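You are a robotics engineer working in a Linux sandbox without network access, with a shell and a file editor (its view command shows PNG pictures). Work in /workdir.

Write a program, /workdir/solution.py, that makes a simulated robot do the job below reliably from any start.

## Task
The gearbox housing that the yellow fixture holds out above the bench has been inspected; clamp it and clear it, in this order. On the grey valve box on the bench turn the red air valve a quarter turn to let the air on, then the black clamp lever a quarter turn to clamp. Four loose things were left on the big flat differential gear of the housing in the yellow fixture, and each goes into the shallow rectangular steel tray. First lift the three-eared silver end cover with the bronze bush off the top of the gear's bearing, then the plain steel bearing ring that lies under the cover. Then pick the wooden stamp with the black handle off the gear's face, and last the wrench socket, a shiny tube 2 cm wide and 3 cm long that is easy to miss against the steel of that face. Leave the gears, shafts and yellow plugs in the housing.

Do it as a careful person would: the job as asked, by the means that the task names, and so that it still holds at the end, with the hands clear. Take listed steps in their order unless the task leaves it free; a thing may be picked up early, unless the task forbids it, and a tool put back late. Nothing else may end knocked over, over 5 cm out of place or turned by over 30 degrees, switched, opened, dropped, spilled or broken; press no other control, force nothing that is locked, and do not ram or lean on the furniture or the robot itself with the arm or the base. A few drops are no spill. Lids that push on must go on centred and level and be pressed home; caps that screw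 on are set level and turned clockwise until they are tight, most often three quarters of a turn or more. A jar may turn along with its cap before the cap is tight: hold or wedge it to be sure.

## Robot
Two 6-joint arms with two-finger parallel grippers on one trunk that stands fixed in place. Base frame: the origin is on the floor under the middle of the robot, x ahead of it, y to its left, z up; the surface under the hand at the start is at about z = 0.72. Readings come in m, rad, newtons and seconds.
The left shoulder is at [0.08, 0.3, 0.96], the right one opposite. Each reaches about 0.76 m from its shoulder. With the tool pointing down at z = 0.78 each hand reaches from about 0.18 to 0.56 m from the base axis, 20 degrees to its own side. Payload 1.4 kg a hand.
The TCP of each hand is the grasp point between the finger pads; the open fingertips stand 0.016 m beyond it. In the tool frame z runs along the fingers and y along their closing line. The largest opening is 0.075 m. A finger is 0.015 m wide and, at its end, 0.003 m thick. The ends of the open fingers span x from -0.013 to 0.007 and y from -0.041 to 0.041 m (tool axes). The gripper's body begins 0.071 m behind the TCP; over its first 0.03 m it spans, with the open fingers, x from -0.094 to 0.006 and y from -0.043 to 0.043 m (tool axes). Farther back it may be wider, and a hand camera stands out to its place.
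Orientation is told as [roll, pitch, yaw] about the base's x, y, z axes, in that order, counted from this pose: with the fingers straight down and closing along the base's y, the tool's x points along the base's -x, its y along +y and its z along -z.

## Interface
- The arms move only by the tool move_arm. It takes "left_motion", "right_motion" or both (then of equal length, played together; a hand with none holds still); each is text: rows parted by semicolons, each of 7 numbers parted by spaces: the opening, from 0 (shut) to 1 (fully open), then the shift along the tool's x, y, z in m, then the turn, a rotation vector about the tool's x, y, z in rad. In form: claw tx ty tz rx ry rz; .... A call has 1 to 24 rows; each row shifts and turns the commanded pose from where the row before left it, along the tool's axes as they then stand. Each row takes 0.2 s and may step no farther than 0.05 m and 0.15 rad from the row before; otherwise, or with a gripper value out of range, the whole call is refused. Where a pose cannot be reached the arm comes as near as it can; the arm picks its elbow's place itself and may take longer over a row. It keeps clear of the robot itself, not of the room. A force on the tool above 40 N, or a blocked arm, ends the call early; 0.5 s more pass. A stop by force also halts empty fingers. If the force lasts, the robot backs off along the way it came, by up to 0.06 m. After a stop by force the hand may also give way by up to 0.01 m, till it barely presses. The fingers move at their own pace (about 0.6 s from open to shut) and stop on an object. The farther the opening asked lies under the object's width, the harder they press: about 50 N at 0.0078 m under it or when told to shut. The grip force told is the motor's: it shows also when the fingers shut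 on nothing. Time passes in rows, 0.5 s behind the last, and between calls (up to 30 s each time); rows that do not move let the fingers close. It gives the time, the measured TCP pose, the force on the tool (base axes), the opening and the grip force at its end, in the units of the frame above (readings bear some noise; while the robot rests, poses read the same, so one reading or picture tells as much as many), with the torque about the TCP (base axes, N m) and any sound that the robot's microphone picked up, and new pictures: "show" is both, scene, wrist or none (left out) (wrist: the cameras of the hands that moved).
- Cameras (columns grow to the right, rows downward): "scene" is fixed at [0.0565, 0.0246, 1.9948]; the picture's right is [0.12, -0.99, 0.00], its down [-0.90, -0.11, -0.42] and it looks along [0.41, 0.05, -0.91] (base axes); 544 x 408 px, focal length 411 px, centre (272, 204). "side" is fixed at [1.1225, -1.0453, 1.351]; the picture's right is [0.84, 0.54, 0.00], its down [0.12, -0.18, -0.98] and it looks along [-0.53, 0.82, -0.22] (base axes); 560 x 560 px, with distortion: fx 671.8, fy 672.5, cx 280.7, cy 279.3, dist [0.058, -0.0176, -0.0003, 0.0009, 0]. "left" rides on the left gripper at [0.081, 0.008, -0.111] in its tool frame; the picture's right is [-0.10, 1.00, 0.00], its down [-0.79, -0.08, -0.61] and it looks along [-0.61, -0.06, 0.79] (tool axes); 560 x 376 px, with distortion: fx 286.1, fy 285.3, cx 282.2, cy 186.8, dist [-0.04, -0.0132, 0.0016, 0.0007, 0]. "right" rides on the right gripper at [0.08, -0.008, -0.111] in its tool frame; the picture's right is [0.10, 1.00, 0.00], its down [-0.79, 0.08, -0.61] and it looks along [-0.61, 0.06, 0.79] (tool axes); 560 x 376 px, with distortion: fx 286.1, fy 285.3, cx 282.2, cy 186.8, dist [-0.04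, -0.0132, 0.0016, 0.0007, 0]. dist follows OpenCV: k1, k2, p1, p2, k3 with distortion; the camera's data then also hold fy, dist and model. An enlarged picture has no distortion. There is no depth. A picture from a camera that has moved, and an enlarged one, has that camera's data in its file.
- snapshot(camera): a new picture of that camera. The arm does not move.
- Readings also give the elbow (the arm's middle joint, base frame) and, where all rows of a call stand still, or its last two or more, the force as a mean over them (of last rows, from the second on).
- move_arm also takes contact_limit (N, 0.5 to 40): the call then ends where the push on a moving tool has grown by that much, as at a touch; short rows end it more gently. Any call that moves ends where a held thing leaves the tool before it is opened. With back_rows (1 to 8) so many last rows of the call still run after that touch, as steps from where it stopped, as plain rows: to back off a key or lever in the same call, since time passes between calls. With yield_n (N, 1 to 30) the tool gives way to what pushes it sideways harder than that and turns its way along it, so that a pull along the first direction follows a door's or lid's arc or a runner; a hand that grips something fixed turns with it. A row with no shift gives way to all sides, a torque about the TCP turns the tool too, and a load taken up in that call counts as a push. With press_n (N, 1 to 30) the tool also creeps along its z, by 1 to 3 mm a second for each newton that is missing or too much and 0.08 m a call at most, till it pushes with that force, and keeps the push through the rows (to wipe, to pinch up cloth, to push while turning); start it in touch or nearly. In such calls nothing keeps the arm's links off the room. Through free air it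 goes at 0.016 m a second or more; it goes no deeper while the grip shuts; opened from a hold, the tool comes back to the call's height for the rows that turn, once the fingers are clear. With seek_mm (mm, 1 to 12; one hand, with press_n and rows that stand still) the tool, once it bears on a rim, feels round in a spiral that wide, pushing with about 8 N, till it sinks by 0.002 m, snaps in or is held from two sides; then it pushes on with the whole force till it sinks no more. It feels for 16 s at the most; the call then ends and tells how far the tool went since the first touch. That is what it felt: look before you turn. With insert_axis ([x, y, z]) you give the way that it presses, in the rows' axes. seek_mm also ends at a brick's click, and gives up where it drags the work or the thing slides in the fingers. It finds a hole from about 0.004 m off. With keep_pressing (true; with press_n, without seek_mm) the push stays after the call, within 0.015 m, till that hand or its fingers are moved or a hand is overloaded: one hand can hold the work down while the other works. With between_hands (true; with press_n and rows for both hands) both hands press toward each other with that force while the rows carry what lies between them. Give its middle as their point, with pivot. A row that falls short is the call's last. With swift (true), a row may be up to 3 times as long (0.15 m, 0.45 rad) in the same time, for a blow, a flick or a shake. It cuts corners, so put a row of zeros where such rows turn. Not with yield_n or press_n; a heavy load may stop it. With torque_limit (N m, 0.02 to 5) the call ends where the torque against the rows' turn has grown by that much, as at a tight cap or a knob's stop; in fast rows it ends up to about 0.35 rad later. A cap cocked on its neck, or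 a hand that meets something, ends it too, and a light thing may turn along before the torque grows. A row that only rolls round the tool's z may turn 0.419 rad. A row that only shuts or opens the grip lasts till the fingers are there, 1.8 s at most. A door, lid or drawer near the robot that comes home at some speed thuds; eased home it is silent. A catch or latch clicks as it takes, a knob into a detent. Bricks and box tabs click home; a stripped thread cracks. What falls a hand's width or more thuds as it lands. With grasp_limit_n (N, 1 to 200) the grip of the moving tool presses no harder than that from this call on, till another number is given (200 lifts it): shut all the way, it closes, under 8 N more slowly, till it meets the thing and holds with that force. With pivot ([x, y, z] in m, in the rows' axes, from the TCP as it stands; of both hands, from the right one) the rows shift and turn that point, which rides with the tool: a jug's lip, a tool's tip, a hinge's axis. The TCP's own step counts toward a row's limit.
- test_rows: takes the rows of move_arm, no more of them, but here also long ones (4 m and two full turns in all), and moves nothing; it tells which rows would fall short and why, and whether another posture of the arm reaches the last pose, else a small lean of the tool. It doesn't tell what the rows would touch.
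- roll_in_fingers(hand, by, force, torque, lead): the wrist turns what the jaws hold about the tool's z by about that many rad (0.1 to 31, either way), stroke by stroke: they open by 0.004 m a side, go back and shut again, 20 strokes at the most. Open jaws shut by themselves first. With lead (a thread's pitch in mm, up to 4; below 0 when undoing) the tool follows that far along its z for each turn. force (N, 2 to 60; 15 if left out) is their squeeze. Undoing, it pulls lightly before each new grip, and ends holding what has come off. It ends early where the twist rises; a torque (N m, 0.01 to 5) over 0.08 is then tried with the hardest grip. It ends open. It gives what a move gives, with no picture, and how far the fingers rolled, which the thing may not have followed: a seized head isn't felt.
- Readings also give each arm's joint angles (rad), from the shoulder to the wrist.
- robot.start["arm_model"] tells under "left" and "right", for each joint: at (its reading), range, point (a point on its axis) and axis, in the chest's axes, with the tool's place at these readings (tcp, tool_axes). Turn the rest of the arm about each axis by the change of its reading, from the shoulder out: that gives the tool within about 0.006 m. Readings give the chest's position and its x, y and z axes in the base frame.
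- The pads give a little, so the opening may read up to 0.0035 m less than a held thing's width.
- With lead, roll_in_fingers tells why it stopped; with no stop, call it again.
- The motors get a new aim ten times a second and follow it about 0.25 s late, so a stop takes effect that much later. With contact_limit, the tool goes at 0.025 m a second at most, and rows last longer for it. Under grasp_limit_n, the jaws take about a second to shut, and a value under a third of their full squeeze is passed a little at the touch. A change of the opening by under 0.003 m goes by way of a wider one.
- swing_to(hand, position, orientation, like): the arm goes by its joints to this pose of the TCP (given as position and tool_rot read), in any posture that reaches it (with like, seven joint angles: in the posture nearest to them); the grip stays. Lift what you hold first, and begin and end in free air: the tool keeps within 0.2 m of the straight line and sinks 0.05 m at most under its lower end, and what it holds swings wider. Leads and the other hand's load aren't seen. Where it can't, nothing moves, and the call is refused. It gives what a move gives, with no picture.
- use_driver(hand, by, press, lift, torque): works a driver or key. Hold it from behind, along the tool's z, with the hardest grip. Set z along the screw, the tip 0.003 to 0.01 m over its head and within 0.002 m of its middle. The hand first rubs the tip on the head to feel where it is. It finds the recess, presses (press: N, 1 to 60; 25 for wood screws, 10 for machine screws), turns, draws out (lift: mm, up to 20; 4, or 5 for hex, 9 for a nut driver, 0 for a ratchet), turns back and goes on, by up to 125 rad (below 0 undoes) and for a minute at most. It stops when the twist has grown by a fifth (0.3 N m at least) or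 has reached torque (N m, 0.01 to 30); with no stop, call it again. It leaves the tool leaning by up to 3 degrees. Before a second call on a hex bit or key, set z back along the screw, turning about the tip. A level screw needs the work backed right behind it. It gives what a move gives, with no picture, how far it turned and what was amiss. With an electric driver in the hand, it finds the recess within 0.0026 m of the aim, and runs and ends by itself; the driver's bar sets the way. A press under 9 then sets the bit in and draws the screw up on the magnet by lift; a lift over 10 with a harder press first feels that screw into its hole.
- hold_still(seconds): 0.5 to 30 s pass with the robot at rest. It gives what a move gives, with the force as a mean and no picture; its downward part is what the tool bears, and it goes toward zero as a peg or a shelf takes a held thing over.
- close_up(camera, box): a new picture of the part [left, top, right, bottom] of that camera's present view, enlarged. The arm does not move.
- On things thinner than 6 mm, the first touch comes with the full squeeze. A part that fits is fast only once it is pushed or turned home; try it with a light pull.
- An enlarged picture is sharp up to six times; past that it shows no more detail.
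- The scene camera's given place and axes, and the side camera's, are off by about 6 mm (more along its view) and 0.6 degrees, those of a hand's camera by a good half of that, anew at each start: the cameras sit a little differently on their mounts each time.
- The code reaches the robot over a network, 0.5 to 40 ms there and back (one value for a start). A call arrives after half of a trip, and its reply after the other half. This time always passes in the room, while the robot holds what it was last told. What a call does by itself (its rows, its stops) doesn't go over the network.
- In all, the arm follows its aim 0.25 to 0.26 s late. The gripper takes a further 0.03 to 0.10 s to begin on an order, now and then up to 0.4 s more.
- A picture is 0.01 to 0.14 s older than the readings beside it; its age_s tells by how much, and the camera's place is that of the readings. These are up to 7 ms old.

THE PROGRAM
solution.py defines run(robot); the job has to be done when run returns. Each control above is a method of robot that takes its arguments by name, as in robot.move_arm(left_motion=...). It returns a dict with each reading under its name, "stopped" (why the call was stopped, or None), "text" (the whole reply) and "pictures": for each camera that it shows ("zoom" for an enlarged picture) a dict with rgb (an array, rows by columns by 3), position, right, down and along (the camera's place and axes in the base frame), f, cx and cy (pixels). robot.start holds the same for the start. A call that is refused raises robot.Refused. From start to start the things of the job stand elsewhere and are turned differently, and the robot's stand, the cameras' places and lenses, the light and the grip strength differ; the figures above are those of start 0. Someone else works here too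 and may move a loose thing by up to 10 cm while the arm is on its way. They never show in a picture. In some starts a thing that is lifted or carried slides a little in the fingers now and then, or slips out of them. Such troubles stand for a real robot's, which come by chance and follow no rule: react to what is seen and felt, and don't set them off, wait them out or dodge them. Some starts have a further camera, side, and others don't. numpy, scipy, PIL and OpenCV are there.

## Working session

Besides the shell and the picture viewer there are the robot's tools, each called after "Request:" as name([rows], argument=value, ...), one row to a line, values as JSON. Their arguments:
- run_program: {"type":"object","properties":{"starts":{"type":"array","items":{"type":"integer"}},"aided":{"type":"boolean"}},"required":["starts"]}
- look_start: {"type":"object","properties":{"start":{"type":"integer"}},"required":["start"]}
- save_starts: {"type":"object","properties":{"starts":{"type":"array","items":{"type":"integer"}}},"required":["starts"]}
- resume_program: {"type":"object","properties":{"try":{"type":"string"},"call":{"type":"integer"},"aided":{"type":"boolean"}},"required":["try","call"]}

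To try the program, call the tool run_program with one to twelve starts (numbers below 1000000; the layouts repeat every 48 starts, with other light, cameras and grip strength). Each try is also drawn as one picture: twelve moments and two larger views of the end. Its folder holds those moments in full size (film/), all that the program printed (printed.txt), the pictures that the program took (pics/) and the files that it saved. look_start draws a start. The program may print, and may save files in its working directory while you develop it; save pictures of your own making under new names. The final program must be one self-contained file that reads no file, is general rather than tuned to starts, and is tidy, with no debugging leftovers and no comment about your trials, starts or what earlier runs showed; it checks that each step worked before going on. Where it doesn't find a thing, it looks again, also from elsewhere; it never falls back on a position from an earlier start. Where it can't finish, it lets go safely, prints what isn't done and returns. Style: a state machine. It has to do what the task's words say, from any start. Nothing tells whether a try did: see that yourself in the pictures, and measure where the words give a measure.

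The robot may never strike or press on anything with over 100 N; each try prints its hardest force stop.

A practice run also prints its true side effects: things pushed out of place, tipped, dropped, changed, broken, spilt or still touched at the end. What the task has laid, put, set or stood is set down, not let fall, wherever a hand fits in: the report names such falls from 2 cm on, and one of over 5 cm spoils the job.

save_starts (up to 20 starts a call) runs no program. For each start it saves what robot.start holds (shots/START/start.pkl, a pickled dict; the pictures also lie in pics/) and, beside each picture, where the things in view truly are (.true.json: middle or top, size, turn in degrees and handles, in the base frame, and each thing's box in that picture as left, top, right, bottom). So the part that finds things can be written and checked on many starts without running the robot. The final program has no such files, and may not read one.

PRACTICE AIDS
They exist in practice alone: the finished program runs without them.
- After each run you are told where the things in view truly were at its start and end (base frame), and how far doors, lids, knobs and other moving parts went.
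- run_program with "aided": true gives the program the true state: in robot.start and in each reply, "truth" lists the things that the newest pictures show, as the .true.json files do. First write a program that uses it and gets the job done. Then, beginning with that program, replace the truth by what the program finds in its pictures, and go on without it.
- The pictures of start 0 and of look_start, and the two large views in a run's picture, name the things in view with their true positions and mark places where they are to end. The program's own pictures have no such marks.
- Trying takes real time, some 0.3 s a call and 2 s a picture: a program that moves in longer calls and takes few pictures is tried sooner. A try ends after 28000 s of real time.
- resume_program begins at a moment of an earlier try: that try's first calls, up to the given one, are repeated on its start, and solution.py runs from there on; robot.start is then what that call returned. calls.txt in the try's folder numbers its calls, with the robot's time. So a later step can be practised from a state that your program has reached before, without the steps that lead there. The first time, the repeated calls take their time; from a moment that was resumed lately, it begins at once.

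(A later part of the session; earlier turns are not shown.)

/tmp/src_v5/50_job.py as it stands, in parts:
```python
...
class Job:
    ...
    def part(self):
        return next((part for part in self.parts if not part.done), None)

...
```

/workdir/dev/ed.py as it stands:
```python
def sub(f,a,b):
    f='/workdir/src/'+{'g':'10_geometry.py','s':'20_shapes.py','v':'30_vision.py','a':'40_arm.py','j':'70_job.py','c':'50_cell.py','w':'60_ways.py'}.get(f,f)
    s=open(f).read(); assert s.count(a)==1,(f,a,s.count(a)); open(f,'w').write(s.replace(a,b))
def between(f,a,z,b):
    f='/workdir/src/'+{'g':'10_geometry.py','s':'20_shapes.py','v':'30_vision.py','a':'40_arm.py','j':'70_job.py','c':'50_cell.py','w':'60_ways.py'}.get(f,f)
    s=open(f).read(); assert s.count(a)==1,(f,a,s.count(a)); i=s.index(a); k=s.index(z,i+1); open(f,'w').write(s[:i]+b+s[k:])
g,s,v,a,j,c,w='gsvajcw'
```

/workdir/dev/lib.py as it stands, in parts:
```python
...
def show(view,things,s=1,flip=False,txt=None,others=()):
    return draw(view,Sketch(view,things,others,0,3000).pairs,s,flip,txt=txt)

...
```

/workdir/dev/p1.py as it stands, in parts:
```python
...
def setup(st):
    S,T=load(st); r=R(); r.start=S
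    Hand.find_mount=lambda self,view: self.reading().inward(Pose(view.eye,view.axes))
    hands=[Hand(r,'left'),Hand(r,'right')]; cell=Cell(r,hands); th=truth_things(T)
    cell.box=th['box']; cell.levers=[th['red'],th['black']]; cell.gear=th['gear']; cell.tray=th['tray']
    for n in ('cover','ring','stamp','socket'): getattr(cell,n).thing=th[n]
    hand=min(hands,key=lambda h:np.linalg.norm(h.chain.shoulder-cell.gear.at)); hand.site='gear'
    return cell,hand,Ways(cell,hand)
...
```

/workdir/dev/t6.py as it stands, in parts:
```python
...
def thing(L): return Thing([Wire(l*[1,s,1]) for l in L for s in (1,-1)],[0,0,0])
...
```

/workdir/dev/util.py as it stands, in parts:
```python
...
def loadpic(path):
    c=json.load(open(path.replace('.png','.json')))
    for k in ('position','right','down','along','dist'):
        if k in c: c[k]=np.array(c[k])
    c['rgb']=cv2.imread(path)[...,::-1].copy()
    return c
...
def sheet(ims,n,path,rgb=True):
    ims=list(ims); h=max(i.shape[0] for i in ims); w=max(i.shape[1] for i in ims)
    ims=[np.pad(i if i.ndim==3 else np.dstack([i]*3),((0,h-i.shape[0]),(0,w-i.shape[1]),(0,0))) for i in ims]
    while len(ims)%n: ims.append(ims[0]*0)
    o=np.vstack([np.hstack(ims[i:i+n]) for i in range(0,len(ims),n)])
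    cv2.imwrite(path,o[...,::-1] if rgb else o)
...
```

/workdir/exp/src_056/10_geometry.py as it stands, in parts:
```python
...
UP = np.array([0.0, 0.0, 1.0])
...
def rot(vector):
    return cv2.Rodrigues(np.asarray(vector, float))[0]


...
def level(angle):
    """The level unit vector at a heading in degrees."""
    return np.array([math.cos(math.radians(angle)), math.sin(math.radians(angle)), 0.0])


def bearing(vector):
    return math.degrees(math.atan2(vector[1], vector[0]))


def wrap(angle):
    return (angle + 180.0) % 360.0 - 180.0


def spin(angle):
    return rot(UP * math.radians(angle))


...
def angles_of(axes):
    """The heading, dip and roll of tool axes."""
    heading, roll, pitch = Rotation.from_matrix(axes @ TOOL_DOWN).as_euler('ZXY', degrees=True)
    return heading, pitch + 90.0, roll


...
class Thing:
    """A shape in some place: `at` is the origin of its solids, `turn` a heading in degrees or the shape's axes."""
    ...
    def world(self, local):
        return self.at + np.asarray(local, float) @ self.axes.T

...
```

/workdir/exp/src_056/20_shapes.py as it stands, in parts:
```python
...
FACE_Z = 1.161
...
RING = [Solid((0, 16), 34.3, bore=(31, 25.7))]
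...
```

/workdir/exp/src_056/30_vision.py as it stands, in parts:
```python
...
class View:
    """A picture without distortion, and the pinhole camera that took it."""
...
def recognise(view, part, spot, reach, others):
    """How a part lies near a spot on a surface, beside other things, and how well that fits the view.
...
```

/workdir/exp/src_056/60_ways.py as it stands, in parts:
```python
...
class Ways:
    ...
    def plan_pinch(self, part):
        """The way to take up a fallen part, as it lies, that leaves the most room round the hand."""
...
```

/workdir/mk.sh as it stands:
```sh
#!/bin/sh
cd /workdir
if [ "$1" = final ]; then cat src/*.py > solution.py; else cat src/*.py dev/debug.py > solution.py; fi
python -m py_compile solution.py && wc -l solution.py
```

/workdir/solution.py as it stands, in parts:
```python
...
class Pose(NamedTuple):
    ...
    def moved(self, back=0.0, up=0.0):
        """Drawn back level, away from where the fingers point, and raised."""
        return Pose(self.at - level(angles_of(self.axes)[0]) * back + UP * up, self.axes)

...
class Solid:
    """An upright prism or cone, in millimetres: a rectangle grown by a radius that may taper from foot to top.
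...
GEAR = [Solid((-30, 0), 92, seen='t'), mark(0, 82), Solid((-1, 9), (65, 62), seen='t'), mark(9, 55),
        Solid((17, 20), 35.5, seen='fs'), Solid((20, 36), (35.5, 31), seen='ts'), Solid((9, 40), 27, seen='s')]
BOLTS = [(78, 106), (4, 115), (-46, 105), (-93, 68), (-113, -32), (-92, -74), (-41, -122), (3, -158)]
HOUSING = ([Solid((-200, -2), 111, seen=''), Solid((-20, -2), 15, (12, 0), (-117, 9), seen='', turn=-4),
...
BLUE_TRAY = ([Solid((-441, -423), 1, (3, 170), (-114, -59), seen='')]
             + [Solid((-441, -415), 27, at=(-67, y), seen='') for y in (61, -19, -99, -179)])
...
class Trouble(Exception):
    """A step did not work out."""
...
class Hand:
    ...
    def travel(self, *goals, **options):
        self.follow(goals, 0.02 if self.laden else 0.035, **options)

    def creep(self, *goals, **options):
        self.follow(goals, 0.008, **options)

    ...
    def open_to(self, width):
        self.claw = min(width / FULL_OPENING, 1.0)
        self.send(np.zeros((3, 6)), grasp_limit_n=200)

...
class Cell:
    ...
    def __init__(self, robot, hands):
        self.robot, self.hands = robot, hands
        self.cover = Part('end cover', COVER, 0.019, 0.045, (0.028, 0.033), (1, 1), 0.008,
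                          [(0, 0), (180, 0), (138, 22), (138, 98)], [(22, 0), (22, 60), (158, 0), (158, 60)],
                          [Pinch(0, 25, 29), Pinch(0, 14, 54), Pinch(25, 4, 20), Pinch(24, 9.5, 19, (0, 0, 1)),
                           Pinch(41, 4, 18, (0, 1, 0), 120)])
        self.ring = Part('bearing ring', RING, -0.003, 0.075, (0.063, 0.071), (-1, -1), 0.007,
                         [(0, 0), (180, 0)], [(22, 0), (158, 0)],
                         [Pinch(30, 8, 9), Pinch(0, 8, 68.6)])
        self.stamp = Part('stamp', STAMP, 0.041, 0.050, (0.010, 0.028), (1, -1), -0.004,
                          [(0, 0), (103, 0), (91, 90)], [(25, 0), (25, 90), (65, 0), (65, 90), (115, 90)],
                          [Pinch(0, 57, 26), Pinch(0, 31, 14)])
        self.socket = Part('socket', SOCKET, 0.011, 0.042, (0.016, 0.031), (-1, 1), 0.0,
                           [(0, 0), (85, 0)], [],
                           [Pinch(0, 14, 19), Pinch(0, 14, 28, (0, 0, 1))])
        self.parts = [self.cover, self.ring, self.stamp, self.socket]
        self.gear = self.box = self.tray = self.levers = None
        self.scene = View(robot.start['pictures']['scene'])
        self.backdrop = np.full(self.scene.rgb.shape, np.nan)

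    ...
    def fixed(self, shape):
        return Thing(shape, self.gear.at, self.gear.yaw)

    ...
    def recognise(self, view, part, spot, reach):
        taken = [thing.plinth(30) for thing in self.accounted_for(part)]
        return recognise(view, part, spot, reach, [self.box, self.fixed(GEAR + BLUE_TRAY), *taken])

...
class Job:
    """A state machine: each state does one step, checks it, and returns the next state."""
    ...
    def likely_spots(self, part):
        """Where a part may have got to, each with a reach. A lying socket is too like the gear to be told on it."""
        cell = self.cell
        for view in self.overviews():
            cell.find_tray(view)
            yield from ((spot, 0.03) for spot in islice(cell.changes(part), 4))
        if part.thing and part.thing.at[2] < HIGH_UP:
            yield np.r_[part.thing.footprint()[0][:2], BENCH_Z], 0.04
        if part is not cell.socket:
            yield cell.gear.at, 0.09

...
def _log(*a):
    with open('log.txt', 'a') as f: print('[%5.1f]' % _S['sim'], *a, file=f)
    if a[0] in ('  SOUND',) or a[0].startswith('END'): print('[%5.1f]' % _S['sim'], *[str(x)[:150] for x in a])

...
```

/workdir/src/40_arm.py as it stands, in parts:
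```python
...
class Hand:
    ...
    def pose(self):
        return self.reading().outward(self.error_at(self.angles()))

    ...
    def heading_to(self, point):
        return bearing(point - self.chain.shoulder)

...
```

```bash
cd /workdir/dev; export PYTHONPATH=.:$PYTHONPATH; ls ../runs/056_start3043/pics | sed -n '100,200p' | tr '\n' ' '; echo; ls ../runs/039_start5/pics | tr '\n' ' '; grep -n "seek other33\|seek other7" ../runs/056_start3043/log.txt ../runs/039_start5/log.txt | cut -c1-150;  grep -h "^\[ *[0-9.]*\] *recognise" ../runs/0[45]*/log.txt | grep "1161\. *\] foot" | awk '{print}' | sed 's/spot.*foot//' | cut -c9-120 | sort -k2,4 | tail -50
```

```text
191_zoom.png 192_zoom.json 192_zoom.png 
000_left.json 000_left.png 000_right.json 000_right.png 000_scene.json 000_scene.png 000_side.json 000_side.png 001_zoom.json 001_zoom.png 002_zoom.json 002_zoom.png 005_scene.json 005_scene.png 006_zoom.json 006_zoom.png 008_left.json 008_left.png 012_left.json 012_left.png 017_left.json 017_left.png 021_left.json 021_left.png 034_scene.json 034_scene.png 040_scene.json 040_scene.png 041_zoom.json 041_zoom.png 042_zoom.json 042_zoom.png 045_left.json 045_left.png 048_scene.json 048_scene.png 049_zoom.json 049_zoom.png 051_left.json 051_left.png 055_left.json 055_left.png 060_left.json 060_left.png 064_left.json 064_left.png 078_scene.json 078_scene.png 079_zoom.json 079_zoom.png 081_scene.json 081_scene.png 082_zoom.json 082_zoom.png 084_scene.json 084_scene.png 085_zoom.json 085_zoom.png 087_scene.json 087_scene.png 088_zoom.json 088_zoom.png 090_scene.json 090_scene.png 091_zoom.json 091_zoom.png ../runs/056_start3043/log.txt:11:[  0.0]   seek other7 [] at [ 646.6 -305.8 1161. ] yaw 0 moved [  46.6 -305.8    0. ] e 0.46 t 0.04
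../runs/056_start3043/log.txt:12:[  0.0]   seek other7 [2] at [ 645.5 -305.7 1161. ] yaw 0 moved [-1.1  0.2  0. ] e 0.39 t 0.06
../runs/056_start3043/log.txt:14:[  0.0]   seek other33 [4] at [ 645.5 -302.9 1161. ] yaw -45 moved [0.  2.8 0. ] e 0.65 t 0.00
../runs/039_start5/log.txt:14:[  0.0]   seek other7 [] at [630.2 246. ] yaw 0 moved [ 30.2 246. ] e 0.39 t 0.68
../runs/039_start5/log.txt:15:[  0.0]   seek other7 [2] at [629.9 247.7] yaw 0 moved [-0.3  1.7] e 0.42 t 0.56
  recognise bearing end cover 58  [ 563.4  321.8 1157.9] tilt 110 e 0.35
  recognise bearing end cover 59  [ 629.   300.  1160.8] tilt 179 e 0.47
  recognise bearing end cover 69  [ 638.4  366.6 1158.5] tilt 115 e 0.35
  recognise bearing end cover 70  [ 569.1  304.3 1161.2] tilt 71 e 0.34
  recognise bearing end cover 70  [ 578.5  226.1 1158.7] tilt 133 e 0.28
   recognise bearing outer ring 85  [ 668.4  303.8 1160. ] tilt 178 e 0.38
  recognise bearing outer ring 35  [ 549.9  244.9 1160.3] tilt 23 e 0.34
  recognise bearing outer ring 41  [ 667.4  272.4 1158.8] tilt 176 e 0.28
  recognise bearing outer ring 41  [ 668.6  304.1 1160.3] tilt 179 e 0.38
  recognise bearing outer ring 44  [ 580.9  238.4 1153. ] tilt 134 e 0.25
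  recognise bearing outer ring 44  [ 612.1 -297.3 1160.1] tilt 2 e 0.33
  recognise bearing outer ring 45  [ 678.6 -245.9 1144.9] tilt 58 e 0.22
  recognise bearing outer ring 48  [ 554.9  239.3 1163.7] tilt 17 e 0.52
  recognise bearing outer ring 49  [ 605.3  248.6 1152.3] tilt 131 e 0.33
  recognise bearing outer ring 54  [ 667.6  272.  1158.6] tilt 176 e 0.27
  recognise bearing outer ring 55  [ 668.4  303.7 1160. ] tilt 178 e 0.38
  recognise bearing outer ring 57  [ 612.2 -297.1 1159.9] tilt 2 e 0.33
  recognise bearing outer ring 57  [ 710.3  262.  1159.9] tilt 178 e 0.37
  recognise bearing outer ring 59  [ 512.8  259.4 1161.7] tilt 21 e 0.69
  recognise bearing outer ring 59  [ 581.3  238.3 1153. ] tilt 134 e 0.26
  recognise bearing outer ring 62  [ 604.7  249.2 1152.4] tilt 131 e 0.35
  recognise bearing outer ring 67  [ 631.9  331.2 1159.8] tilt 59 e 0.48
  recognise bearing outer ring 68  [ 512.5  259.6 1162.9] tilt 19 e 0.65
  recognise bearing outer ring 70  [ 710.7  262.5 1160.6] tilt 179 e 0.38
  recognise bearing outer ring 77  [ 512.2  260.  1163.5] tilt 18 e 0.57
  recognise bearing outer ring 79  [ 633.2  330.2 1159.3] tilt 60 e 0.54
  recognise inspection stamp 101  [ 667.6  341.3 1160.8] tilt 103 e 0.32
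   recognise inspection stamp 107  [ 645.1  307.2 1161.9] tilt 157 e 0.43
  recognise inspection stamp 49  [ 693.3  308.  1160.8] tilt 161 e 0.43
  recognise inspection stamp 54  [ 600.1  239.1 1158.6] tilt 60 e 0.30
  recognise inspection stamp 60  [ 671.2  200.  1160.2] tilt 3 e 0.34
  recognise inspection stamp 61  [ 562.  -301.6 1160.1] tilt 2 e 0.40
  recognise inspection stamp 62  [ 563.8 -326.3 1159.9] tilt 2 e 0.40
  recognise inspection stamp 63  [ 641.6  399.  1161.5] tilt 100 e 0.36
  recognise inspection stamp 65  [ 645.2  304.9 1160.7] tilt 161 e 0.44
  recognise inspection stamp 66  [ 676.5  262.5 1158.6] tilt 94 e 0.30
  recognise inspection stamp 66  [ 694.1  308.1 1160.9] tilt 161 e 0.44
  recognise inspection stamp 71  [ 639.5  253.2 1161.7] tilt 88 e 0.33
  recognise inspection stamp 73  [ 645.1  305.  1160.8] tilt 161 e 0.43
  recognise inspection stamp 78  [ 567.  -264.4 1160.5] tilt 1 e 0.37
  recognise inspection stamp 79  [ 562.2 -302.7 1160.4] tilt 1 e 0.34
  recognise inspection stamp 79  [ 618.2  266.5 1161.7] tilt 89 e 0.35
  recognise inspection stamp 81  [ 645.2  304.9 1160.7] tilt 161 e 0.44
  recognise inspection stamp 81  [ 667.7  251.2 1161.2] tilt 96 e 0.33
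  recognise inspection stamp 85  [ 726.3  215.4 1159.5] tilt 92 e 0.32
  recognise inspection stamp 87  [ 639.7  253.  1161.8] tilt 88 e 0.35
  recognise inspection stamp 88  [ 700.3  307.5 1160.8] tilt 161 e 0.46
  recognise inspection stamp 89  [ 645.4  304.9 1160.6] tilt 162 e 0.42
  recognise inspection stamp 91  [ 587.1  153.9 1161. ] tilt 101 e 0.37
  recognise inspection stamp 96  [ 503.8  219.9 1160. ] tilt 50 e 0.50
```

```bash
cd /workdir/dev; export PYTHONPATH=.:$PYTHONPATH; cat > g1.py <<'E'
from lib import *
from p1 import setup
cases=[('056_start3043',sorted(glob.glob('../runs/056_start3043/pics/*_zoom.png'))[-1],[.6455,-.3057],19),('039_start5','../runs/039_start5/pics/079_zoom.png',[.6299,.2477],5)]
ims=[]
for name,f,g,st in cases:
    v=View(loadpic(f)); cell,hand,w=setup(st); spot=np.r_[g,FACE_Z]; part=cell.ring
    for rests,leans in (([(0,0)],[(22,0),(158,0)]),([(0,0)],[(45,0),(135,0)])):
        part.rests,part.leans=rests,leans
        t0=time.time(); t,e=recognise(v,part,spot,0.09,[cell.box])
        print(name,f,leans,t.world([0,0,.008])*1000,np.degrees(np.arccos(t.axes[2,2])),bearing(t.axes[:,2]),e,time.time()-t0)
        ims.append(show(v,[t],1,txt='%.2f'%e))
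sheet(ims,2,'/tmp/v/a.png')
E
python g1.py
```

```text
056_start3043 ../runs/056_start3043/pics/192_zoom.png [(22, 0), (158, 0)] [ 618.7003 -299.722  1168.9991] 0.8379506756973084 -124.09209423878093 0.3450678789615631 2.3496179580688477
056_start3043 ../runs/056_start3043/pics/192_zoom.png [(45, 0), (135, 0)] [ 618.4055 -299.8965 1191.3986] 39.81550781982212 171.25466817817218 0.5974406933784485 2.453144073486328
039_start5 ../runs/039_start5/pics/079_zoom.png [(22, 0), (158, 0)] [ 629.9065  280.2674 1182.4547] 141.1375105710183 -70.26404831120458 0.4167950487136841 2.8490705490112305
039_start5 ../runs/039_start5/pics/079_zoom.png [(45, 0), (135, 0)] [ 626.0799  276.2271 1191.0574] 43.49338338293839 109.53816582919369 0.7436717486381531 1.7725844383239746
```

View /tmp/v/a.png

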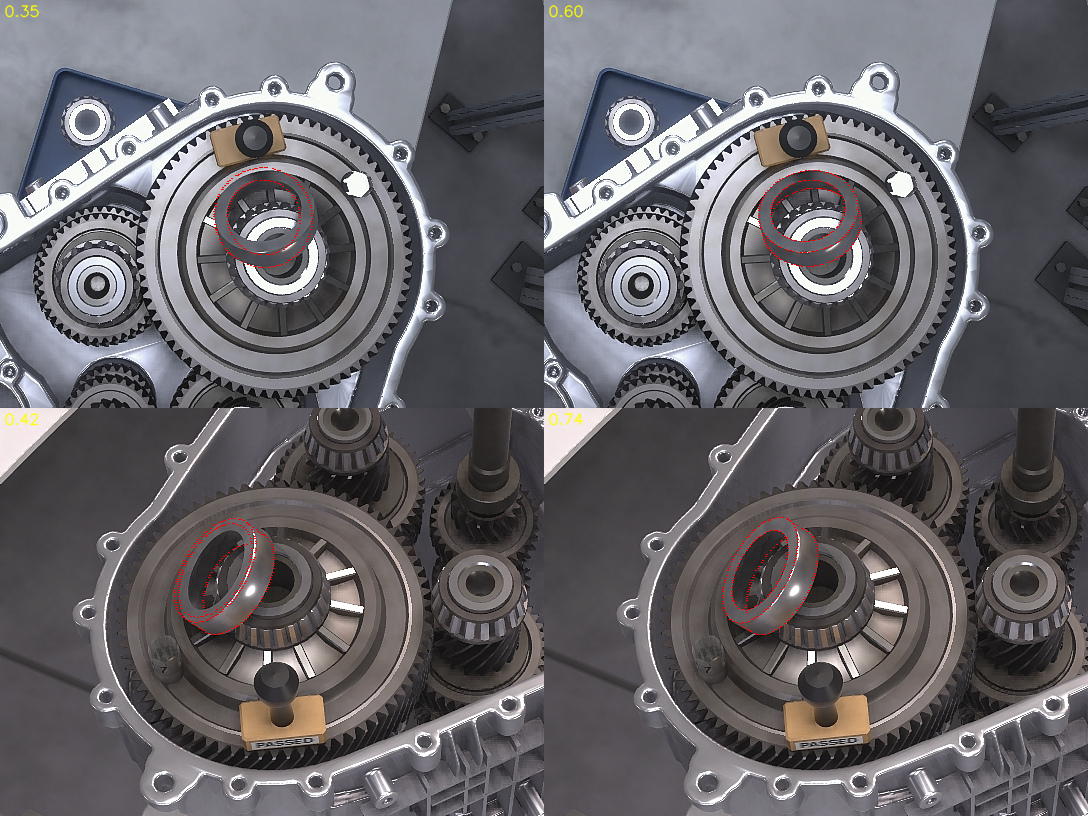

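```bash
cd /workdir/dev; export PYTHONPATH=.:$PYTHONPATH; cat > g2.py <<'E'
from lib import *
from p1 import setup
import sys
for st in map(int,sys.argv[1:]):
    cell,hand,w=setup(st); cell.cover.place='tray'; cell.cover.thing=None; part=cell.ring; part.place='astray'
    to=bearing(hand.chain.shoulder-cell.gear.at); out=[]
    for rel in (-90,-60,-30,0,30,60,90):
        ax=spin(to+rel)@rot([0,math.radians(42),0]); c=cell.gear.at+level(to+rel)*0.024+UP*0.039
        part.thing=Thing(RING,c-ax[:,2]*0.008,ax)
        try:
            g=w.plan_pinch(part); h,d,r=angles_of(g.pose.axes); out.append('%+3d: h%+3.0f d%2.0f r%+3.0f o%2.0f m%4.1f'%(rel,h-hand.heading_to(c),d,r,g.opening*1000,g.merit*1000))
        except Trouble: out.append('%+3d: none'%rel)
    print(st,'stamp %+4.0f'%wrap(bearing(cell.stamp.thing.at-cell.gear.at)-to),' | '.join(out),flush=True)
E
python g2.py 19 5 0 1 3 4 6 7
```

```text
19 stamp  -17 -90: none | -60: none | -30: h-31 d10 r +0 o75 m-0.3 |  +0: h +0 d20 r +0 o75 m 1.2 | +30: h-21 d15 r+35 o75 m-6.0 | +60: h+10 d15 r+35 o75 m-5.5 | +90: none
5 stamp  +36 -90: none | -60: h-51 d 0 r-10 o75 m-2.4 | -30: h-31 d15 r +0 o75 m-0.2 |  +0: h-37 d10 r+28 o75 m-3.5 | +30: h+31 d15 r +0 o75 m-0.2 | +60: h+39 d 5 r+20 o75 m-2.7 | +90: none
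0 stamp  +36 -90: none | -60: h-51 d 0 r-10 o75 m-2.4 | -30: h-31 d15 r +0 o75 m-0.2 |  +0: h-37 d10 r+28 o75 m-3.5 | +30: h+31 d15 r +0 o75 m-0.2 | +60: h+39 d 5 r+20 o75 m-2.7 | +90: none
1 stamp  +36 -90: none | -60: h-51 d 0 r-10 o75 m-2.4 | -30: h-31 d15 r +0 o75 m-0.2 |  +0: h-37 d10 r+28 o75 m-3.5 | +30: h+31 d15 r +0 o75 m-0.2 | +60: h+39 d 5 r+20 o75 m-2.7 | +90: none
3 stamp  +36 -90: none | -60: h-51 d 0 r-10 o75 m-2.4 | -30: h-31 d15 r +0 o75 m-0.2 |  +0: h-37 d10 r+28 o75 m-3.5 | +30: h+31 d15 r +0 o75 m-0.2 | +60: h+39 d 5 r+20 o75 m-2.7 | +90: none
4 stamp  +31 -90: none | -60: h-39 d 0 r-20 o75 m-2.9 | -30: h-31 d10 r +0 o75 m-0.3 |  +0: h+23 d 0 r-20 o75 m-2.5 | +30: h+31 d10 r +0 o75 m-0.3 | +60: h+39 d 0 r+20 o75 m-2.9 | +90: none
6 stamp  +36 -90: none | -60: h-51 d 0 r-10 o75 m-2.4 | -30: h-31 d15 r +0 o75 m-0.2 |  +0: h-37 d10 r+28 o75 m-3.5 | +30: h+31 d15 r +0 o75 m-0.2 | +60: h+39 d 5 r+20 o75 m-2.7 | +90: none
7 stamp  +26 -90: none | -60: h-51 d 0 r-10 o75 m-2.4 | -30: h-31 d15 r +0 o75 m-0.2 |  +0: h+23 d20 r-20 o75 m-1.7 | +30: h+31 d15 r +0 o75 m-0.2 | +60: h+26 d10 r+28 o75 m-3.2 | +90: none
```

```bash
cd /workdir/dev; export PYTHONPATH=.:$PYTHONPATH; python - <<'E'
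from ed import *
sub(c,"""                          [(0, 0), (180, 0), (138, 22), (138, 98)], [(22, 0), (22, 60), (158, 0), (158, 60)],
""","""                          [(0, 0), (180, 0), (138, 22), (138, 98)], list(product((22, 48, 158), (0, 60))),
""")
sub(c,"[(22, 0), (158, 0)],","[(22, 0), (48, 0), (132, 0), (158, 0)],")
sub(c,"self.fixed(GEAR + BLUE_TRAY)","self.fixed(HUB + BLUE_TRAY)")
sub(s,"BOLTS = [","HUB = [Solid((0, 40), 10, seen='')]\nBOLTS = [")
sub(j,"yield cell.gear.at, 0.09","yield cell.gear.at + UP * 0.005, 0.09")
E
cat > hook2.py <<'E'


# ================================================================ drop test over the gear
_rng = np.random.default_rng(int(_time.time() * 1000) % 100000)
_dropped = set()
_which = ['end cover', 'bearing ring', 'bearing ring'][_rng.integers(3)]
_survey = Job.survey
def _sv(self):
    _survey(self); self.turned = 2
    return self.leave_levers
_sv.__name__ = 'survey'; Job.survey = _sv
_lift = Job.lift
def _lf(self):
    part = self.grip.part
    if self.hand.site != 'gear' or _dropped or part.name != _which: return _lift(self)
    _dropped.add(part.name)
    hand, start = self.hand, self.hand.pose()
    hand.laden, part.place = True, 'astray'
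    for _ in range(3):
        if hand.pose().at[2] < start.at[2] + 0.012:
            hand.creep(start.moved(0.007, 0.022), lead=0.045)
    k = _rng.uniform(0.0, 1.0)
    hand.travel(start.moved(0.007 + 0.053 * k, 0.022 + 0.028 * k))
    _log('DROP', part.name, hand.pose().at * 1000); print('DROP', part.name, round(7 + 53 * k))
    hand.open_to(part.opening); hand.claw = 0
    raise Trouble('dropped')
_lf.__name__ = 'lift'; Job.lift = _lf
_resume = Job.resume
def _rs(self):
    if _dropped and [p for p in self.cell.parts if p.name == _which][0].place == 'tray':
        print('RECOVERED'); return self.withdraw
    return _resume(self)
_rs.__name__ = 'resume'; Job.resume = _rs
E
cd ..; ./mk.sh; cat dev/hook2.py >> solution.py
```

```text
1791 solution.py
```

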